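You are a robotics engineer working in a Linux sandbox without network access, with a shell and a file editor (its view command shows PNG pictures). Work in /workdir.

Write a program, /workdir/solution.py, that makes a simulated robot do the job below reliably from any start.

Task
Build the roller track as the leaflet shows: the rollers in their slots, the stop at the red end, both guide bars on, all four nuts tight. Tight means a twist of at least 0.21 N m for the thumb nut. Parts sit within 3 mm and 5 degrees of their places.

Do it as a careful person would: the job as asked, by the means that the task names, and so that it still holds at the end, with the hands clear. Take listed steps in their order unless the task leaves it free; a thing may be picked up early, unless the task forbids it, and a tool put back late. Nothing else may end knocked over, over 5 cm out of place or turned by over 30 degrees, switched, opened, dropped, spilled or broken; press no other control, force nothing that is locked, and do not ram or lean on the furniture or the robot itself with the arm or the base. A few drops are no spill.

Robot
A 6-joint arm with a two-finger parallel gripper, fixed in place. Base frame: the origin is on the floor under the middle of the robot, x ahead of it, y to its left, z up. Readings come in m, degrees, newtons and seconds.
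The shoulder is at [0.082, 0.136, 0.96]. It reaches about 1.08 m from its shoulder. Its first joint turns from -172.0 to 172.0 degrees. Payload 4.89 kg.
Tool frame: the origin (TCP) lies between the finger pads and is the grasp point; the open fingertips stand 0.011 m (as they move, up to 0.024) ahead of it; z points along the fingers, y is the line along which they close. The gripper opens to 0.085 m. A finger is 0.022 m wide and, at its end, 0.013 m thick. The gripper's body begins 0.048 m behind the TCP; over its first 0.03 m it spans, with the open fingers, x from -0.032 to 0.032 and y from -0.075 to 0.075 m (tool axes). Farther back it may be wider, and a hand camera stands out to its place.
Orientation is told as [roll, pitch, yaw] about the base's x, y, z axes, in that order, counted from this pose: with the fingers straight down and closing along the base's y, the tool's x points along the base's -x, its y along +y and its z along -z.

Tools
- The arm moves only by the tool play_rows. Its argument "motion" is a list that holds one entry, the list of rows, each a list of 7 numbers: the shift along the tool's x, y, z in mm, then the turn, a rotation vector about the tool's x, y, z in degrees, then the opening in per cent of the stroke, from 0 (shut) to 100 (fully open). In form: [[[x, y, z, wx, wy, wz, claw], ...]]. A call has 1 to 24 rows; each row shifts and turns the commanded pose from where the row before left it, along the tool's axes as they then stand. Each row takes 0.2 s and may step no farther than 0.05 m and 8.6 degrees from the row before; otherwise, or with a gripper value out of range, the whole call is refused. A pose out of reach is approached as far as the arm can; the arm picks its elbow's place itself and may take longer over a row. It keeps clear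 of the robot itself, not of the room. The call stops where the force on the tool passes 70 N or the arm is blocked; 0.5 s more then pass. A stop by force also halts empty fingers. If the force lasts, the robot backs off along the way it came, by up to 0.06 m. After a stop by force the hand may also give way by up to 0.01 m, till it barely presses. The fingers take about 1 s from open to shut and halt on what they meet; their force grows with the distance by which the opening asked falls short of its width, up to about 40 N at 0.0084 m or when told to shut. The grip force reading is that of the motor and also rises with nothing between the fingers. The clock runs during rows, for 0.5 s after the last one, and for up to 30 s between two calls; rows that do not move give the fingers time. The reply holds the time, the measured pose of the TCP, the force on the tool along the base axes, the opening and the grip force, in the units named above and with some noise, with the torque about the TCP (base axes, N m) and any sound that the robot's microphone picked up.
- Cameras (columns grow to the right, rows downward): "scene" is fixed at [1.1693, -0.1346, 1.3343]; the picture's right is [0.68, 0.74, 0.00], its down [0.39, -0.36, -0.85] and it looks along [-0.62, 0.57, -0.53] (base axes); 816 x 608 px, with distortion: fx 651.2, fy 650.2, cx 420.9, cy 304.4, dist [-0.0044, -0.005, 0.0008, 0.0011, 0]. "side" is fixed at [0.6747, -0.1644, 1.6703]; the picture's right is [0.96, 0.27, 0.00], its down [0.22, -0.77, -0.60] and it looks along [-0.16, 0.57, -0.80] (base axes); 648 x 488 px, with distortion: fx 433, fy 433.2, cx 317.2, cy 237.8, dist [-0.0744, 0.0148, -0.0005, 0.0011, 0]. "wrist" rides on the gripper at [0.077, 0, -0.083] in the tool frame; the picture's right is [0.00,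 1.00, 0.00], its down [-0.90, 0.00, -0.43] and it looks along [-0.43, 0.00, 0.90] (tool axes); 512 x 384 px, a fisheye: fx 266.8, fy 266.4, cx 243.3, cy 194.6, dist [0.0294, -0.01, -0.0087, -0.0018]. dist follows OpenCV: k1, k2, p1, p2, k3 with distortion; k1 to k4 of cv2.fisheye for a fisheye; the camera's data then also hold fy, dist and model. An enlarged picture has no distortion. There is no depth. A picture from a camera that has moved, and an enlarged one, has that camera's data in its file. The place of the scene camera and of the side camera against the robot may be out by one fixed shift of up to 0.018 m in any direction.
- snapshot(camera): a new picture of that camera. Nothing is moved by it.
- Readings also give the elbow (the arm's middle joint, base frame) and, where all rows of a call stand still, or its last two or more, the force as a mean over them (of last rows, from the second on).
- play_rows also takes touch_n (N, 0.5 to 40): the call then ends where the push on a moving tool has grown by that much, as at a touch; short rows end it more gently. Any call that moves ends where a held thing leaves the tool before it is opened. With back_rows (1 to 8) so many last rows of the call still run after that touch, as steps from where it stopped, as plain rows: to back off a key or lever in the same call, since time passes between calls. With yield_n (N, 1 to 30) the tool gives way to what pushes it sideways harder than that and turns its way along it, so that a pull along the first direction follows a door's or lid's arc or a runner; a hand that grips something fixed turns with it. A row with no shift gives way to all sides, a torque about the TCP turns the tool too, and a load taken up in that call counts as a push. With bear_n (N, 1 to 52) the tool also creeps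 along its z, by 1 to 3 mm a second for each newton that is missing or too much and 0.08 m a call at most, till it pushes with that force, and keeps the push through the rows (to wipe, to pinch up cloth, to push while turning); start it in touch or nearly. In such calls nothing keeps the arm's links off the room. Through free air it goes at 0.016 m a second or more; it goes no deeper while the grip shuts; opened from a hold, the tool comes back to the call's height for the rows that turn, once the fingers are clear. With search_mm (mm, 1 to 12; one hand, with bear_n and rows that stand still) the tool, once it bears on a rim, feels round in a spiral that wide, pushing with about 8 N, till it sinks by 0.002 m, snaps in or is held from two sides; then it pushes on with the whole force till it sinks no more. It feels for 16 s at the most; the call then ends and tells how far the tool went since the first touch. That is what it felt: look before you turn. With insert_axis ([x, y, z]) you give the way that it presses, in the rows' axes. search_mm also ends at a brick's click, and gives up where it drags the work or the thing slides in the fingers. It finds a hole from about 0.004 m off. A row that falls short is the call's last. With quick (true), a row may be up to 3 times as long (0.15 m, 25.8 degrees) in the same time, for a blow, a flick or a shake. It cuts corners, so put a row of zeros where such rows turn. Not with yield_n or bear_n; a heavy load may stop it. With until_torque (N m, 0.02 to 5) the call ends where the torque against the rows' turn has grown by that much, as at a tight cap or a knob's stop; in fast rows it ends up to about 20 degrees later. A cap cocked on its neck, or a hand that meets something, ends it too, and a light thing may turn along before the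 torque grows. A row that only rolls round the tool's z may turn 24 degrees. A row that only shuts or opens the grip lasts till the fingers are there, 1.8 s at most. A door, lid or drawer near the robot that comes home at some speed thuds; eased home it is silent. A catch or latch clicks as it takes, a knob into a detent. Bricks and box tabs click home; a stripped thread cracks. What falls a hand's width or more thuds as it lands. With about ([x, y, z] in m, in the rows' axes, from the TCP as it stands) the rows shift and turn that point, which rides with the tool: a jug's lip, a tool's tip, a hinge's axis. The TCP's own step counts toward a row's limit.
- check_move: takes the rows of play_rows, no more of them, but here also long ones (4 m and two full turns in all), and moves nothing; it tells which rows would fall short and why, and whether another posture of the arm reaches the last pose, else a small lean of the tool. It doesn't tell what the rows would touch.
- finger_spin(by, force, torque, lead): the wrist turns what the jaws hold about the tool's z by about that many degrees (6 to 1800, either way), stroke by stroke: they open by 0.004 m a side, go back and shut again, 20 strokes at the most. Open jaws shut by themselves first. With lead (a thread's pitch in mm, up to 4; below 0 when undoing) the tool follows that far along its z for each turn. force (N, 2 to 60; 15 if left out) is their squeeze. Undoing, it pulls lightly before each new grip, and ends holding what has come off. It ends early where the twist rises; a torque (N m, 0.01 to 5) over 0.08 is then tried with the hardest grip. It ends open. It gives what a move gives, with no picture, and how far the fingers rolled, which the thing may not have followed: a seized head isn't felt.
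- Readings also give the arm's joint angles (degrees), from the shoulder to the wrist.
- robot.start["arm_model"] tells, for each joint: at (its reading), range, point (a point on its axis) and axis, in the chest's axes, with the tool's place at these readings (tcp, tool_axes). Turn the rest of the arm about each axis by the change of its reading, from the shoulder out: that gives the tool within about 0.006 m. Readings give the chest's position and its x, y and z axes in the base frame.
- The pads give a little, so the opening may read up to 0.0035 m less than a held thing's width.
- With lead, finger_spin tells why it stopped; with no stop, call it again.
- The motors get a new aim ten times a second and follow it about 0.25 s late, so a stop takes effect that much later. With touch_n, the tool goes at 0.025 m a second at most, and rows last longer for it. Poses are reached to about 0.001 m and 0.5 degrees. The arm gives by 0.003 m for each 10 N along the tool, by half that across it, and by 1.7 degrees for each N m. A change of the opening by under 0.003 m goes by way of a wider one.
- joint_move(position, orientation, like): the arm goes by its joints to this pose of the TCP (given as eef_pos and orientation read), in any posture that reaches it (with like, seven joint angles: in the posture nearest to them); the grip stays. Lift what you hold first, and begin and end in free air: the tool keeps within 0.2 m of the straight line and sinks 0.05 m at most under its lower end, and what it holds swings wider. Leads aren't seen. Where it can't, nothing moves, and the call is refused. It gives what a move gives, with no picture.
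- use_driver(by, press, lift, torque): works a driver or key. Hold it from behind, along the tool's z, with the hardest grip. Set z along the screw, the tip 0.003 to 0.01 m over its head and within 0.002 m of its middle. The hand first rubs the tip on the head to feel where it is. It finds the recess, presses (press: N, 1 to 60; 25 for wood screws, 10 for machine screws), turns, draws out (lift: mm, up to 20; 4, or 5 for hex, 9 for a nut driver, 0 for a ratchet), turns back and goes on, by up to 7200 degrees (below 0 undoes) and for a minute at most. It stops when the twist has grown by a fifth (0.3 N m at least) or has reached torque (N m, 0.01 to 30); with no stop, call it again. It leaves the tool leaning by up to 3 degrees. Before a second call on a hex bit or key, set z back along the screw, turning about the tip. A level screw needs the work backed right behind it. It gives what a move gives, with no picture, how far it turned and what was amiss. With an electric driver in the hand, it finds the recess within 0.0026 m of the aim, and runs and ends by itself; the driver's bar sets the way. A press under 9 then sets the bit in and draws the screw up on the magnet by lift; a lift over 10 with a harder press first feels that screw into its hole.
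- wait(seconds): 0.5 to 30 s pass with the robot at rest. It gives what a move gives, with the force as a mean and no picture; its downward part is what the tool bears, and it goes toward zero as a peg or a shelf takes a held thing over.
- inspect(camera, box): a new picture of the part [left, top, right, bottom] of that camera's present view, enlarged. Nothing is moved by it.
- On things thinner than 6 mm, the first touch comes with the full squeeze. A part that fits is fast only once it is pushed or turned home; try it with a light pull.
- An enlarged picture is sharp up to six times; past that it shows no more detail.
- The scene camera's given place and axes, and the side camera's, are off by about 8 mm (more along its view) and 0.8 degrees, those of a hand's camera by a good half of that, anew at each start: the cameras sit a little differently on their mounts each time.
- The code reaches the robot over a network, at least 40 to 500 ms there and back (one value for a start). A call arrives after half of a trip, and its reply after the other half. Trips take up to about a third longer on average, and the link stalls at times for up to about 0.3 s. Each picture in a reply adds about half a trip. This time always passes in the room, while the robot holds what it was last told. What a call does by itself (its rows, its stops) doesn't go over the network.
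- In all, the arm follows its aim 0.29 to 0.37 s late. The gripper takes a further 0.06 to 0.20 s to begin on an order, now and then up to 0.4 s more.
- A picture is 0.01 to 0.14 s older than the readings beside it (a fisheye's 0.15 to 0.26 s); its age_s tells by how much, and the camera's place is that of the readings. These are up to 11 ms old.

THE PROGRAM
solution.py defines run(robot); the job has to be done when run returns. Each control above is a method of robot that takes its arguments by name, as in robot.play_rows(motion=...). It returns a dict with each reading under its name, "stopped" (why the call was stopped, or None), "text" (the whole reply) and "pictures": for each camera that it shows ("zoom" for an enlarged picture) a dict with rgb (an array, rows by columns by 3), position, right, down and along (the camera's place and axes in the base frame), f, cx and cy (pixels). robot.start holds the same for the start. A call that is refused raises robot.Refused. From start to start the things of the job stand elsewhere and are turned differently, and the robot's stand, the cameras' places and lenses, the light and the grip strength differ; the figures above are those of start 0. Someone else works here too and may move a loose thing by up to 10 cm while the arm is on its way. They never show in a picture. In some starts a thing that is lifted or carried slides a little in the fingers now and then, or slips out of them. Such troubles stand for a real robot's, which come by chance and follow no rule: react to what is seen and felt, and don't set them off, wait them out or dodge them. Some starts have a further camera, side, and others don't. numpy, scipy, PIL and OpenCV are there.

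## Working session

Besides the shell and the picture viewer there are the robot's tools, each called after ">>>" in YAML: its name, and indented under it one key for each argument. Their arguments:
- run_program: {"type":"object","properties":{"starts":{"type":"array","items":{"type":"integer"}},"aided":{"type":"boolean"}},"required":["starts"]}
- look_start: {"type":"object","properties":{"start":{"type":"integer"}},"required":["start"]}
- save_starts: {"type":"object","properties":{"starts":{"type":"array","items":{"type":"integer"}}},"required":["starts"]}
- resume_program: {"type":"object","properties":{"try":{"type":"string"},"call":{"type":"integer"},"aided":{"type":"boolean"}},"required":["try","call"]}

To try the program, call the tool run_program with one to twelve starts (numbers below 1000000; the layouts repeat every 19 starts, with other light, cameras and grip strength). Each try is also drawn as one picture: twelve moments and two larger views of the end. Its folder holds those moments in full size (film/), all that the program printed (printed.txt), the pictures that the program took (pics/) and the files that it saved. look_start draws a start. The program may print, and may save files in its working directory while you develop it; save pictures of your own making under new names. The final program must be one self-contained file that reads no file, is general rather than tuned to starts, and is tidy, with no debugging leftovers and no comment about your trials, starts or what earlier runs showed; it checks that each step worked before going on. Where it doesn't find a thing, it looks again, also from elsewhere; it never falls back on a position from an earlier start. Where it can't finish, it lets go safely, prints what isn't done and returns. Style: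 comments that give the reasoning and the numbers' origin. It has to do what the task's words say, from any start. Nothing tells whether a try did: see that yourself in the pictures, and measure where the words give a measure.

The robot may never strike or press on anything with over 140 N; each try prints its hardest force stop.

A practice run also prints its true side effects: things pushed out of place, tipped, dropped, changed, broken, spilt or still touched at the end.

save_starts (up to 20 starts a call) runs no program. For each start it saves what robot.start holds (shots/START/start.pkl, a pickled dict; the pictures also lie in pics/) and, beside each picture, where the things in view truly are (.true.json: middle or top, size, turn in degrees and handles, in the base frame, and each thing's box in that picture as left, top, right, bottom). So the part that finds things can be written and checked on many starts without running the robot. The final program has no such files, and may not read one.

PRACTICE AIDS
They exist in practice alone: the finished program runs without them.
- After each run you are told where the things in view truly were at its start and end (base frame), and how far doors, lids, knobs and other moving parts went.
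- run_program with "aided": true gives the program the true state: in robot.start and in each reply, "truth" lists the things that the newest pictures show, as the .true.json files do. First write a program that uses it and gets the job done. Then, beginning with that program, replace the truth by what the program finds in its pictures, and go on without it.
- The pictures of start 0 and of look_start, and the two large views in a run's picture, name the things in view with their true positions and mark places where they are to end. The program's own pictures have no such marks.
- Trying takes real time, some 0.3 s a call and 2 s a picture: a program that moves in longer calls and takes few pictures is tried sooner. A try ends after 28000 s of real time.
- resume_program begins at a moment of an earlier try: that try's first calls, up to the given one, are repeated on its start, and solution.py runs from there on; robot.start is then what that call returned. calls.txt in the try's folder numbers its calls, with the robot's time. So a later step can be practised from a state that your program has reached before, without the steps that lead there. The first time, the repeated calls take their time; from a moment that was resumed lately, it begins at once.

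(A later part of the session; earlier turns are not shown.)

```bash
cd /workdir && wc -l src/*.py && cat build.sh
```

```text
  142 src/00_head.py
  109 src/10_camera.py
  128 src/20_arm.py
  167 src/25_parts.py
  138 src/30_frame.py
  108 src/40_room.py
  364 src/60_job.py
 1156 total
#!/bin/bash
# usage: build.sh [final] [probe.py]  -> solution.py
cd /workdir
python3 - "$@" <<'P'
import glob,sys
args=sys.argv[1:];final='final' in args;args=[a for a in args if a!='final']
parts=[open(f).read().strip('\n') for f in sorted(glob.glob('src/*.py'))+args]
s='\n\n\n'.join(parts)+'\n'
if final:
    s=''.join(l for l in s.splitlines(True) if not l.rstrip().endswith('# DEV'))
    while '\n\n\n\n' in s: s=s.replace('\n\n\n\n','\n\n\n')
open('solution.py','w').write(s)
P
python3 -m py_compile solution.py
```

```bash
cd /workdir && cat src/00_head.py src/10_camera.py src/20_arm.py
```

```text
"""Builds the roller track: eight rollers, the end stop, two guide bars, four thumb nuts.

The wrist camera is first calibrated on the track's frame, which also gives the frame's place.
Each part is then found, looked at again just before the grasp, measured once more in the
hand, set in by touch, and checked in a picture. Lengths are in m, angles in degrees.
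"""
import itertools
from dataclasses import dataclass
from functools import cached_property

import cv2
import numpy as np
from scipy import ndimage
from scipy.optimize import least_squares
from scipy.spatial.transform import Rotation

MM = 0.001
UP = np.array([0.0, 0.0, 1.0])
BENCH_HEIGHT = 0.74  # a standard bench; only the first guess of the calibration

# The frame, measured in close pictures. Its axes: origin on the bench under its middle,
# x toward the red end, z up.
SLOT_X = np.arange(-4, 5) * 45 * MM  # eight roller slots, then the stop's
SLOT_FLOOR = 32 * MM
RAIL_Y, RAIL_HALF_WIDTH, RAIL_HALF_LENGTH, RAIL_TOP = 91 * MM, 11 * MM, 200 * MM, 45 * MM
RAIL_INNER = RAIL_Y - RAIL_HALF_WIDTH
STUD_X, STUD_TOP = 157.5 * MM, 74 * MM
CROSS_PIECES = [(-170 * MM, 15 * MM, 5.5 * MM), (0.0, 15 * MM, 5.5 * MM),  # x, half width, top
                (180 * MM, 12 * MM, SLOT_FLOOR)]  # the last is the red one


class Failure(Exception):
    """A step cannot be finished."""


# ---------------------------------------------------------------------------- geometry

def unit(vector):
    return vector / np.maximum(np.linalg.norm(vector, axis=-1, keepdims=True), 1e-12)


def wrap(angle):
    return (angle + 180.0) % 360.0 - 180.0


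def turn(axis, angle):
    return Rotation.from_rotvec(np.asarray(axis, float) * angle, degrees=True).as_matrix()


def heading(vector):
    return np.degrees(np.arctan2(vector[1], vector[0]))


def level(angle):
    """The level unit vector with this heading."""
    return turn(UP, angle)[:, 0]


def swing(start, end):
    """The rotation vector of the shortest turn from one direction to another."""
    axis = np.cross(start, end)
    return unit(axis) * np.degrees(np.arctan2(np.linalg.norm(axis), np.dot(start, end)))


def soften(misses, scale):
    """Misses whose squares grow only slowly beyond scale, so that stray points count little."""
    return np.sign(misses) * scale * np.sqrt(np.log1p((misses / scale) ** 2))


class Pose:
    """A place p and axes R (as columns); it maps its own coordinates to the outer ones."""

    def __init__(self, p, R):
        self.p, self.R = np.array(p, float), np.array(R, float)

    def __call__(self, points):
        return np.asarray(points, float) @ self.R.T + self.p

    def __matmul__(self, other):
        return Pose(self(other.p), self.R @ other.R)

    def inverse(self):
        return Pose(-self.R.T @ self.p, self.R.T)

    def local(self, points):
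        return (np.asarray(points, float) - self.p) @ self.R

    def shifted(self, shift):
        return Pose(self.p + shift, self.R)

    def raised(self, height):
        return self.shifted(height * UP)

    def nudged(self, step):
        """Shifted (mm) and turned (degrees) along its own axes."""
        return self @ Pose(np.asarray(step[:3]) * MM, turn(step[3:], 1.0))


ORIGIN = Pose([0, 0, 0], np.eye(3))
FINGERS_DOWN = np.diag([-1.0, 1.0, -1.0])


def tool_axes(yaw, lean=(0.0, 0.0, 0.0)):
    """Fingers down and the camera looking toward yaw, then leaned by a rotation vector."""
    return turn(lean, 1.0) @ turn(UP, yaw) @ FINGERS_DOWN


def lean_toward(direction, angle):
    """The lean that swings the fingertips toward this heading."""
    return np.cross(-UP, level(direction)) * angle


def box(xs, ys, zs):
    return np.array(list(itertools.product(xs, ys, zs)), float)


def cylinder(radius, half_length, axis):
    """Two rings of points; the axis is x (0) or z (2)."""
    rings = [[radius * np.cos(a), radius * np.sin(a), z] for z in (-half_length, half_length)
             for a in np.arange(32) * np.pi / 16]
    return np.roll(rings, 1 if axis == 0 else 0, axis=1)


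# ---------------------------------------------------------------------------- the hand

FULL_OPENING = 85.6 * MM
FINGER_HALF_WIDTH, FINGER_THICKNESS = 11 * MM, 13 * MM


def tip_reach(opening):
    """How far the fingertips stand ahead of the TCP, found by touching the bench."""
    return np.interp(opening / MM, [0, 15, 30, 43, 60, 85], [23.9, 24.2, 23.6, 22.1, 18.8, 10.8]) * MM


def hand_outline(opening):
    """Convex bodies that cover the hand in the wrist camera's picture, in the tool's axes."""
    inner, tip = opening / 2 / MM, tip_reach(opening) / MM
    finger = box((-11.5, 11.5), (inner - 0.3, inner + 15), (tip - 38, tip + 1))
    knuckle = box((-19, 19), (inner + 4, inner + 34), (tip - 50, tip - 32))
    links = np.vstack([box((-19, 19), (inner + 3, inner + 45), (tip - 45,)), box((-19, 19), (8, 78), (-60,))])
    palm = box((-32, 15), (-40, 40), (-60, -50))
    return [body * [1, side, 1] * MM for body in (finger, knuckle, links) for side in (-1, 1)] + [palm * MM]
# ---------------------------------------------------------------------------- pictures

class View:
    """A picture with its camera; the camera's axes are right, down and along."""

    def __init__(self, picture, tint=(1.0, 1.0, 1.0)):
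        self.tint = np.asarray(tint, np.float32)  # the bench's colour, which counts as grey
        self.tool, self.opening = None, 0.0  # the hand, in a picture of the wrist camera
        self.rgb = np.ascontiguousarray(picture["rgb"])
        axes = np.array([picture["right"], picture["down"], picture["along"]], float).T
        self.stated = Pose(picture["position"], Rotation.from_matrix(axes).as_matrix())
        self.camera = self.stated
        self.focal = np.array([picture["f"], picture.get("fy", picture["f"])])
        self.centre = np.array([picture["cx"], picture["cy"]])
        # The fixed cameras only give a first hint, so their slight distortion is ignored.
        self.fisheye = np.array(picture["dist"]) if picture.get("model") == "fisheye" else None
        self.size = np.array(self.rgb.shape[1::-1])

    def _bend(self, angle):
        return angle * (1 + np.polyval([*self.fisheye[::-1], 0.0], angle ** 2))

    def project(self, points, camera=None):
        seen = (camera or self.camera).local(points)
        flat, depth = seen[..., :2], seen[..., 2:]
        if self.fisheye is None:
            return flat / np.maximum(depth, MM) * self.focal + self.centre
        angle = np.arctan2(np.linalg.norm(flat, axis=-1, keepdims=True), depth)
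        return unit(flat) * self._bend(np.minimum(angle, 1.3)) * self.focal + self.centre

    def flatten(self, pixels):
        """Where the pixels' rays meet the plane one unit ahead of the camera."""
        flat = (np.asarray(pixels, float) - self.centre) / self.focal
        if self.fisheye is None:
            return flat
        radius = np.linalg.norm(flat, axis=-1, keepdims=True)
        angle = radius
        for _ in range(6):
            angle = angle + radius - self._bend(angle)
        return unit(flat) * np.tan(np.minimum(angle, 1.3))

    def rays(self, pixels):
        flat = self.flatten(pixels)
        return unit(np.concatenate([flat, np.ones_like(flat[..., :1])], axis=-1)) @ self.camera.R.T

    def at_height(self, pixels, height):
        rays = self.rays(pixels)
        drop = np.minimum(rays[..., 2:], -0.05)  # rays to the horizon end far away
        return self.camera.p + rays * (height - self.camera.p[2]) / drop

    def inside(self, pixels, margin=2):
        return np.all((pixels >= margin) & (pixels <= self.size - 1 - margin), axis=-1)

    def sees(self, points, margin=2):
        pixels = self.project(points)
        column, row = np.moveaxis(np.clip(np.round(pixels), 0, self.size - 1).astype(int), -1, 0)
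        return self.inside(pixels, margin) & ~self.hidden[row, column]

    @cached_property
    def balanced(self):
        return cv2.GaussianBlur(self.rgb.astype(np.float32), (0, 0), 0.7) / self.tint

    @cached_property
    def hidden(self):
        """Where the hand or the lens's rim covers the picture."""
        mask = np.zeros(self.size[::-1], np.uint8)
        if self.fisheye is not None:
            rows, columns = np.indices(mask.shape)
            mask[np.hypot(columns - self.centre[0], rows - self.centre[1]) > self.focal[0]] = 1
        if self.tool is not None:
            for corners in hand_outline(self.opening):
                self.paint(mask, self.tool(corners))
        return mask > 0

    @cached_property
    def colours(self):
        """Masks by the ratios of red and blue to green, which shade and brightness don't alter."""
        red, green, blue = np.moveaxis(np.log(self.balanced + 6), 2, 0)  # 6 calms dark pixels
        warm, cool = red - green, blue - green
        masks = {"blue": cool - warm > 0.42,
                 "red": warm + 0.6 * cool > 0.45,
                 "yellow": (cool < -0.4) & (warm < -0.29 * cool),
                 "brass": (warm - cool > 0.2) & (cool < -0.12),
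                 "paper": (warm > 0.035) & (np.abs(cool) < 0.12),
                 "grey": np.hypot(warm, cool) < 0.2}
        return {name: mask & ~self.hidden for name, mask in masks.items()}

    def paint(self, mask, corners, value=1):
        """Fills the picture of the convex body with these corners."""
        pixels = np.clip(self.project(corners), -4000, 4000)
        if self.fisheye is not None:  # straight edges bend, so follow them in steps
            ring = corners[cv2.convexHull(pixels.astype(np.float32), returnPoints=False)[:, 0]]
            pixels = self.project(np.linspace(ring, np.roll(ring, -1, axis=0), 9, axis=1))
            cv2.fillPoly(mask, [np.round(pixels.reshape(-1, 2)).astype(np.int32)], value)
        else:
            cv2.fillConvexPoly(mask, cv2.convexHull(np.round(pixels).astype(np.int32)), value)
        return mask

    def cover(self, corners):
        return self.paint(np.zeros(self.size[::-1], np.uint8), corners) > 0


def sample(image, pixels):
    """The image's values at a 2-D array of pixels, interpolated; 0 outside."""
    pixels = np.clip(pixels, -9, 9999).astype(np.float32)
    return cv2.remap(image, pixels[..., 0], pixels[..., 1], cv2.INTER_LINEAR)


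def widened(mask, pixels):
    return cv2.dilate(mask.astype(np.uint8), np.ones((2 * pixels + 1,) * 2, np.uint8)) > 0
# ---------------------------------------------------------------------------- the arm

def split(R):
    """The yaw and the lean of these tool axes; the inverse of tool_axes."""
    lean = swing(-UP, R[:, 2])
    return heading((turn(lean, -1.0) @ R @ FINGERS_DOWN)[:, 0]), lean


class Arm:
    """Straight moves of the tool, the grip, and pictures of the wrist camera."""

    def __init__(self, robot):
        self.robot, self.claw = robot, 100.0
        self._note(robot.start)
        self.rim = View(robot.start["pictures"]["wrist"])  # the lens, for aiming enlargements
        self.lens = self.pose.inverse() @ self.rim.stated
        self.mount = ORIGIN  # the camera's true pose within its stated one, once calibrated
        self.tint = np.ones(3)
        # The links' lengths, from the joints' axes in the robot's own model.
        model = robot.start["arm_model"]
        points, axes = np.array(model["point"]), np.array(model["axis"])
        self.shoulder = points[0] + robot.start["chest position"]
        self.sideways = (model["tcp"] - points[0]) @ axes[1]
        in_plane = points - np.outer(points @ axes[1], axes[1])
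        self.span = sum(np.linalg.norm(in_plane[i] - in_plane[j]) for i, j in ((1, 3), (3, 4)))
        self.wrist_link = np.linalg.norm(np.cross(points[6] - points[5], axes[6]))
        self.hand_length = (model["tcp"] - points[5]) @ axes[6]

    def _note(self, reply):
        self.reply, self.width = reply, reply["grip_width"]
        self.force = np.array(reply.get("mean force", reply["contact_force"]), float)
        turned = Rotation.from_euler("xyz", reply["orientation"], degrees=True).as_matrix()
        self.pose = Pose(reply["eef_pos"], turned @ FINGERS_DOWN)
        return reply

    def posture(self, pose):
        """The first and the last joint's angle at this pose, and the reach left to spare."""
        wrist = pose([0, 0, -self.hand_length]) - self.shoulder
        radius = max(np.hypot(*wrist[:2]), 2 * self.sideways)
        first = heading(wrist) - np.degrees(np.arcsin(self.sideways / radius))
        link = unit(np.cross(pose.R[:, 2], level(first + 90)))
        inner = wrist - self.sideways * level(first + 90) - self.wrist_link * link
        last = -heading(pose.R.T @ -link)
        return first, last, self.span - np.linalg.norm(inner)

    def reaches(self, pose):
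        """A nearly straight arm moves poorly, so 8 mm of the reach stay unused."""
        _, last, spare = self.posture(pose)
        return spare > 8 * MM and abs(last) < 168

    def within_reach(self, pose):
        """The pose, drawn toward the shoulder as far as the arm needs it."""
        inward = -level(heading(pose.p - self.shoulder))
        for _ in range(3):
            pose = pose.shifted(inward * max(0.0, 10 * MM - self.posture(pose)[2]))
        return pose

    def play(self, steps, **options):
        """Plays steps (mm, degrees) with the present grip; gives why it stopped, or None."""
        rows = [[*map(float, step), float(self.claw)] for step in steps]
        for start in range(0, len(rows), 24):
            if self._note(self.robot.play_rows(motion=[rows[start:start + 24]], **options))["stopped"]:
                break
        return self.reply["stopped"]

    def steps(self, targets, stride):
        """Steps through the targets, turning the way that keeps the last joint in its range."""
        steps, start = [], self.pose
        for target in targets:
            (yaw, lean), (end_yaw, end_lean) = split(start.R), split(target.R)
            (first, last, _), (end_first, end_last, _) = self.posture(start), self.posture(target)
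            by_joints = (end_first - first) - (end_last - last)
            spin = by_joints + wrap(end_yaw - yaw - by_joints)
            angle = np.hypot(spin, np.linalg.norm(end_lean - lean))
            count = int(np.ceil(max(np.linalg.norm(target.p - start.p) / stride, angle / 8, 1e-9)))
            here = start
            for share in np.arange(1, count + 1) / count:
                there = Pose(start.p + share * (target.p - start.p),
                             tool_axes(yaw + share * spin, lean + share * (end_lean - lean)))
                step = here.inverse() @ there
                steps.append([*step.p / MM, *Rotation.from_matrix(step.R).as_rotvec(degrees=True)])
                here = there
            start = target
        return steps

    def move(self, *targets, stride=45 * MM):
        """Moves through free air, and comes to rest."""
        stopped = self.play(self.steps(targets, stride) + [np.zeros(6)] * 2)
        return not stopped and np.linalg.norm(self.pose.p - targets[-1].p) < 15 * MM

    def settle(self, target, tolerance=0.3 * MM):
        """The joints stick by about a millimetre, but the readings are true: correct by them."""
        for _ in range(5):
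            miss = target.inverse() @ self.pose
            angle = Rotation.from_matrix(miss.R).magnitude()
            if np.hypot(*miss.p[:2]) < tolerance > abs(miss.p[2]) / 2 and angle * 0.1 < tolerance:
                break
            self.move(target, stride=10 * MM)

    def feel(self, target, force):
        """Moves slowly toward the target until the push grows by force; says if it did."""
        return bool(self.play(self.steps([target], 5 * MM), touch_n=force))

    def grip(self, opening):
        self.claw = float(np.clip(100 * opening / FULL_OPENING, 0, 100))
        return self.play([np.zeros(6)] * 3)

    def _view(self, picture):
        view = View(picture, self.tint)
        view.camera = view.stated @ self.mount
        view.tool, view.opening = view.stated @ self.lens.inverse(), self.width
        return view

    def picture(self):
        return self._view(self.robot.snapshot(camera="wrist")["pictures"]["wrist"])

    def close_up(self, point, half):
        """An enlarged picture round this point, half so many pixels to each side."""
        pixel = self.rim.project(np.asarray(point), self.pose @ self.lens @ self.mount)
        pixel = np.clip(pixel, half, self.rim.size - half).astype(int)
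        area = [int(edge) for edge in (*(pixel - half), *(pixel + half))]
        return self._view(self.robot.inspect(camera="wrist", box=area)["pictures"]["zoom"])

    def vantage(self, point, height, yaw, slant=10.0, lean=0.0):
        """The tool pose whose camera sees the point from this height, slant degrees ahead."""
        R = tool_axes(yaw, lean_toward(yaw, lean))
        camera = point + height * (UP - np.tan(np.radians(slant)) * level(yaw))
        return Pose(camera - R @ self.lens.p, R)
```

```bash
cd /workdir && cat src/25_parts.py src/30_frame.py
```

```text
# ---------------------------------------------------------------------------- the parts

@dataclass(eq=False)
class Kind:
    """A kind of part. Its axes: origin in its middle, x along it, z up."""
    name: str
    colour: str
    body: np.ndarray  # the convex body of that colour
    half: np.ndarray  # half its whole length, width and height
    tips: float  # how high over its middle the fingertips are to grip it
    grips: tuple  # where along it it may be gripped, the best first
    pitch: float  # how far the hand may lean along it,
    roll: float  # and across it


ROLLER = Kind("roller", "blue", cylinder(12.5 * MM, 72 * MM, 0), np.array([98, 12.5, 12.5]) * MM,
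              -7 * MM, (0, 20 * MM, 40 * MM, 55 * MM), 30, 16)
STOP = Kind("end stop", "red", box((-76, 76), (-8, 8), (-21, 21)) * MM, np.array([98, 8, 21]) * MM,
            -2 * MM, (0, 20 * MM, 40 * MM), 30, 24)
# The fingers must come down between two rollers, which lie 45 mm apart.
BAR = Kind("guide bar", "yellow", box((-200, 200), (-10, 10), (-8, 8)) * MM, np.array([200, 10, 8]) * MM,
           -5 * MM, (67.5 * MM, 22.5 * MM), 0, 8)
# A nut is as dark as the frame and the fingers, so it is known by the brass ring in its top.
NUT = Kind("thumb nut", "brass", cylinder(4.5 * MM, 0, 2) + 9 * MM * UP, np.array([14, 14, 9]) * MM,
           -4 * MM, (0,), 50, 0)


def strips(view, colour, height, length, width):
    """Straight strips of this colour, taken to lie at this height."""
    labels, count = ndimage.label(view.colours[colour])
    found = []
    for label in np.flatnonzero(np.bincount(labels.ravel())[1:] > 120) + 1:
        pixels = np.argwhere(labels == label)[:, ::-1]
        points = view.at_height(pixels[::1 + len(pixels) // 3000], height)[:, :2]
        points = points[np.linalg.norm(points - view.camera.p[:2], axis=1) < 2.5]
        enough = max(40, len(points) // 6)
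        while len(points) > enough:  # parts that touch make one patch: peel them off in turn
            best = np.zeros(len(points), bool)
            for angle in range(0, 180, 2):
                across = points @ level(angle)[:2]
                order = np.sort(across)
                start = order[np.argmax(np.searchsorted(order, order + width) - np.arange(len(order)))]
                if np.sum((across >= start) & (across < start + width)) > best.sum():
                    best = (across >= start) & (across < start + width)
            middle = points[best].mean(axis=0)
            axis = np.linalg.svd(points[best] - middle, full_matrices=False)[2][0]
            along, across = (points - middle) @ axis, (points - middle) @ [-axis[1], axis[0]]
            low, high = np.percentile(along[best], [0.3, 99.7])
            if 0.4 * length < high - low < 1.5 * length and across[best].std() > 3.5 * MM:
                middle += axis * (low + high) / 2
                found.append(Pose([*middle, height], turn(UP, heading(axis))))
            points = points[~best & (np.abs(across) > 0.7 * width)]
    return found


def rings(view, height):
    """Small brass spots at this height in the middle of a grey disc that stands out dark."""
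    labels, count = ndimage.label(widened(view.colours["brass"], 1))
    light = view.balanced.mean(axis=2)
    circle = cylinder(1.0, 0, 2)[None, :32]
    found = []
    for label, window in enumerate(ndimage.find_objects(labels), 1):
        pixels = np.argwhere(labels[window] == label)[:, ::-1] + [window[1].start, window[0].start]
        points = view.at_height(pixels, height)
        middle = points.mean(axis=0)
        if not 2 * MM < np.linalg.norm(points - middle, axis=1).max() < 11 * MM:
            continue
        disc, beyond = (view.project(middle + circle * radius * MM) for radius in (9.5, 24))
        darkest, dark = np.percentile(sample(light, disc), [15, 85])
        if (sample(view.colours["grey"] * 1.0, disc).mean() > 0.85 and darkest > 0.5 * dark
                and np.mean(sample(light, beyond) > 1.15 * dark) > 0.4):
            found.append(middle)
    return found


def sight(view, kind, height):
    """Rough poses of the parts of this kind in a view, if their middles lie at this height."""
    if kind is NUT:
        return [Pose(top - NUT.half[2] * UP, np.eye(3)) for top in rings(view, height + NUT.half[2])]
    return strips(view, kind.colour, height, 2 * kind.body[:, 0].max(), 2.6 * kind.half[1:].max())


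def outline_points(view, kind, pose):
    """Points on the rim of the part's colour near where it should be, to a fraction of a pixel."""
    mask = view.colours[kind.colour]
    labels, _ = ndimage.label(mask)
    touched = np.bincount(labels[view.cover(pose(kind.body))], minlength=1)
    touched[0] = 0
    mask = ndimage.binary_fill_holes(np.isin(labels, np.flatnonzero(touched > 0.1 * touched.max())))
    rim = mask & ~ndimage.binary_erosion(mask, border_value=1) & ~widened(view.hidden, 4)
    rim &= view.cover(pose(kind.body + np.sign(kind.body) * [30 * MM, 10 * MM, 0]))
    pixels = np.argwhere(rim)[:, ::-1].astype(float)
    pixels = pixels[view.inside(pixels, 5)]
    pixels = pixels[::1 + len(pixels) // 500]
    if len(pixels) < 20:
        return np.zeros((0, 2))
    # A mask's rim depends on the colours beside it; the steepest change across it does not.
    soft = cv2.GaussianBlur(mask.astype(np.float32), (0, 0), 2.0)
    outward = -unit(sample(np.dstack(np.gradient(soft)[::-1]), pixels[None])[0])
    steps = np.arange(-2.5, 4.1, 0.5)
    profile = sample(view.balanced, pixels[:, None] + outward[:, None] * steps[:, None])
    change = np.linalg.norm(np.gradient(profile, axis=1), axis=2)
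    weight = np.maximum(change - 0.7 * change.max(axis=1, keepdims=True), 0) + 1e-6
    return pixels + outward * (weight @ steps / weight.sum(axis=1))[:, None]


def outline_misses(view, flat, corners):
    """How far (mm) the rays through the flattened points pass outside a convex body."""
    seen = view.camera.local(corners)
    ring = cv2.convexHull((seen[:, :2] / np.maximum(seen[:, 2:], 5 * MM)).astype(np.float32),
                          returnPoints=False)[:, 0]
    start = seen[ring]
    normals = unit(np.cross(np.roll(start, -1, axis=0), start))  # of the planes through the rim
    rays = unit(np.column_stack([flat, np.ones(len(flat))]))
    return np.max(rays @ normals.T, axis=1) * np.linalg.norm(seen.mean(axis=0)) / MM


def fit_part(kind, views, guess, spread):
    """The pose whose outline lies on the part's in all the views, or None where none does.

    spread says how far (mm, degrees) the part may be from the guess along its own axes.
    """
    def misses(step, scale):
        corners = guess.nudged(step[:6])(kind.body)
        # A view's points share their errors, so each view counts as about ten measurements.
        found = [soften(outline_misses(view, flat, corners) - step[6], scale) * np.sqrt(10 / len(flat))
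                 for view, flat in outlines]
        return np.concatenate(found + [0.2 * step / spread])

    outlines = [(view, view.flatten(outline_points(view, kind, guess))) for view in views]
    if min(len(flat) for _, flat in outlines) < 20:
        return None
    spread = np.array([*spread, 0.15])  # blur makes the whole outline a little fat or thin
    # Only the ends tell the place along the part, and only from near by: try a range first.
    slides = [np.array([x, 0, 0, 0, 0, 0, 0.0]) for x in np.linspace(-2, 2, 17) * spread[0]]
    fits = []
    for step in sorted(slides, key=lambda step: np.sum(misses(step, 3.0)[:-7] ** 2))[:2]:
        for scale in (3.0, 1.0, 0.4):
            result = least_squares(misses, step, args=(scale,), max_nfev=25, x_scale=spread)
            step = result.x
        fits.append((result.cost, len(fits), step))
    pose = guess.nudged(min(fits)[2][:6])
    for view, flat in outlines:
        place = view.cover(pose(kind.body)) & ~view.hidden
        on_outline = np.mean(np.abs(outline_misses(view, flat, pose(kind.body))) < 1.5)
        if place.sum() < 100 or view.colours[kind.colour][place].mean() < 0.6 or on_outline < 0.5:
            return None
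    return pose


def slide_to_hole(view, bar):
    """The bar slid along itself so that a hole lies where this view shows one, or None.

    Its ends are too far apart for one close picture, and the holes are what has to fit.
    """
    nearest = np.sign(bar.local(view.camera.p)[0]) * STUD_X
    xs, ys = np.meshgrid(nearest + np.arange(-30, 30, 0.25) * MM, np.arange(-7, 7.1, 0.25) * MM)
    points = bar(np.dstack([xs, ys, np.full_like(xs, BAR.half[2])]))
    pixels, seen = view.project(points), view.sees(points)
    colour = sample(view.balanced, pixels)
    yellow = colour[..., 1] - colour[..., 2]  # low in the hole's shade and in what shows through it
    labels, count = ndimage.label(seen & (yellow < 0.6 * np.median(yellow[seen]))) if seen.any() else (0, 0)
    for label in range(1, count + 1):
        low, high = xs[labels == label].min(), xs[labels == label].max()
        if 6 * MM < high - low < 9.5 * MM and np.ptp(ys[labels == label]) < 10 * MM:
            return bar.shifted(((low + high) / 2 - nearest) * bar.R[:, 0])
    return None
# ---------------------------------------------------------------------------- the frame

def frame_boxes():
    """The rails' teeth and the cross pieces, each as (x from, x to, y from, y to, height)."""
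    mouth = 6 * MM  # half a slot's width at the top of its chamfers
    starts = [-RAIL_HALF_LENGTH, *(SLOT_X + mouth)]
    ends = [*(SLOT_X - mouth), RAIL_HALF_LENGTH]
    teeth = [(x0, x1, y - RAIL_HALF_WIDTH, y + RAIL_HALF_WIDTH, RAIL_TOP)
             for y in (-RAIL_Y, RAIL_Y) for x0, x1 in zip(starts, ends)]
    return teeth, [(x - half, x + half, -RAIL_INNER, RAIL_INNER, top) for x, half, top in CROSS_PIECES]


def frame_edges(view, frame):
    """Points on the frame's outline against the bench in this view, and their outward normals.

    A side that faces away from the camera ends in its top edge, any other at the bench.
    """
    teeth, crosses = frame_boxes()
    edges = [([x, y, top], [0, side, 0]) for x0, x1, y0, y1, top in teeth
             for y, side in ((y0, -1), (y1, 1)) for x in np.linspace(x0, x1, 6)[1:-1]
             if abs(y) > RAIL_Y or not any(c0 < x < c1 for c0, c1, *_ in crosses)]
    edges += [([x, y, top], [side, 0, 0]) for x0, x1, y0, y1, top in crosses
              for x, side in ((x0, -1), (x1, 1)) for y in np.linspace(y0, y1, 26)[2:-2]]
    points, normals = np.array(edges, float).swapaxes(0, 1)
    points[:, 2] *= np.sum((points - frame.local(view.camera.p)) * normals, axis=1) > 0
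    seen = view.sees(frame(points), 8)
    return points[seen], normals[seen]


def edge_contrast(view, frame, places, gap):
    """For places near the frame's, how many edge points are lighter gap mm outside than inside."""
    points, normals = frame_edges(view, frame)
    if len(points) < 40:
        return np.zeros(len(places))
    green = view.rgb[..., 1]  # red is dark in it; yellow must be no lighter than the bench
    grey = np.log(np.minimum(green, np.percentile(green, 70)).astype(np.float32) + 10)
    outer, inner = (sample(grey, view.project([place(points + side * gap * MM * normals)
                                               for place in places])) for side in (1, -1))
    return np.tanh((outer - inner) / 0.3).sum(axis=1)


def align_frame(view, frame, gap, shifts, heights, yaws):
    """Of these shifts (mm) and turns of the frame, the one with most contrast, and that."""
    places = [frame.nudged([x, y, z, 0, 0, yaw])
              for x, y, z, yaw in itertools.product(shifts, shifts, heights, yaws)]
    contrast = edge_contrast(view, frame, places, gap)
    return places[np.argmax(contrast)], contrast.max()


def spot_frame(view):
    """The frame as it appears in one picture from above, or None.

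    Any red strip may be its cross piece; the right one has the frame's edges running from it.
    The height is left free: it takes up the camera's error along its view.
    """
    x, _, top = CROSS_PIECES[-1]
    steps = np.arange(-3, 4)
    found = []
    for strip in strips(view, "red", BENCH_HEIGHT + top, 2 * RAIL_INNER, 24 * MM):
        for side in (-90, 90):
            R = turn(UP, heading(strip.R[:, 0]) + side)
            guess = Pose([*strip.p[:2], BENCH_HEIGHT] - x * R[:, 0], R)
            found.append(align_frame(view, guess, 8, 7 * steps, (-10, 0, 10), 2 * steps))
    frame, contrast = max(found, key=lambda entry: entry[1], default=(None, 0.0))
    if contrast < 120:  # of about 250 edge points
        return None
    for gap in (5, 3):
        frame, _ = align_frame(view, frame, gap, gap * steps / 2, gap * steps[1:-1], gap * steps / 8)
    return frame


def match_edges(view, frame, reach):
    """For the edge points, the nearby step from dark to light.

    Gives the points in the frame's axes, the pixels found and the edges' normals there.
    """
    points, normals = frame_edges(view, frame)
    rays = unit(points - frame.local(view.camera.p))
    crisp = np.sum(rays * normals, axis=1) > 0.22  # top edges that hide the shade at their foot
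    points, normals = points[crisp], normals[crisp]
    pixels = view.project(frame(points))
    along = unit(view.project(frame(points + np.cross(UP, normals) * MM)) - pixels)
    across = along[:, ::-1] * [1, -1]
    outward = view.project(frame(points + normals * MM)) - pixels
    across *= np.sign(np.sum(across * outward, axis=1))[:, None]
    span = max(3, int(reach * view.focal[0] / np.linalg.norm(view.camera.p - frame.p)))
    steps = np.arange(-span, span + 1)
    green = cv2.GaussianBlur(view.rgb[..., 1].astype(np.float32), (0, 0), 1.0)  # red is dark here
    lines = pixels[:, None] + across[:, None] * steps[:, None]
    profile = sample(green, lines)
    slope = np.gradient(profile, axis=1)
    peak = np.argmax(slope[:, 1:-1] * np.exp(-(steps[1:-1] / span) ** 2), axis=1) + 1
    rows = np.arange(len(points))
    before, top, after = (slope[rows, peak + k] for k in (-1, 0, 1))
    offset = steps[peak] + 0.5 * (after - before) / np.maximum(2 * top - before - after, 1e-3)
    good = (top > 0.07 * profile[rows, peak]) & (top > 3) & (top >= np.maximum(before, after))
    good &= view.inside(lines[:, 0]) & view.inside(lines[:, -1])
    return points[good], (pixels + across * offset[:, None])[good], across[good]


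def calibrate(views, apparent, bench):
    """Fits the frame's place and the wrist camera's mounting error to the frame's edges.

    apparent is the frame as it shows with the hand turned as in the first view; views turned
    against that set the camera's error apart from the frame's place. Gives the frame, the
    camera's true pose within its stated one, and how many edge points agree to 0.4 mm.
    """
    def unpack(x):
        return frame.nudged([x[0], x[1], 0, 0, 0, x[2]]), ORIGIN.nudged(x[3:9])

    def misses(x):
        place, mount = unpack(x)
        found = []
        for view, (points, pixels, normals) in zip(views, matches):
            miss = np.sum((view.project(place(points), view.stated @ mount) - pixels) * normals, 1)
            distance = np.linalg.norm(place(points) - view.stated.p, axis=1)
            found.append((miss + x[9]) / view.focal[0] * distance / MM)  # blur fattens dark things
        return np.concatenate(found)

    # A first guess: the sideways error of the camera that fits all the views at once.
    first = views[0].tool.R
    errors = box(np.arange(-21, 22, 1.5), np.arange(-21, 22, 1.5), (0,)) * MM
    contrast = sum(edge_contrast(view, apparent, [apparent.shifted((first - view.tool.R) @ error)
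                                                  for error in errors], 3) for view in views)
    shift = first @ errors[np.argmax(contrast)] + (bench - apparent.p[2]) * UP
    frame = apparent.shifted(shift)
    x = np.array([0, 0, 0, *shift @ views[0].stated.R / MM, 0, 0, 0, 0])
    # The mounting is good to about 5 mm and half a degree, which holds it where views don't.
    spread = np.array([99, 99, 99, 5, 5, 5, 0.5, 0.5, 0.5, 0.3])
    for reach in (5, 3, 2, 1.5):
        place, mount = unpack(x)
        for view in views:
            view.camera = view.stated @ mount
        matches = [match_edges(view, place, reach * MM) for view in views]
        for scale in (reach / 2, reach / 8):
            x = least_squares(lambda x: np.concatenate([soften(misses(x), scale), 0.2 * x / spread]),
                              x, max_nfev=30).x
    return *unpack(x), np.sum(np.abs(misses(x)) < 0.4)
```

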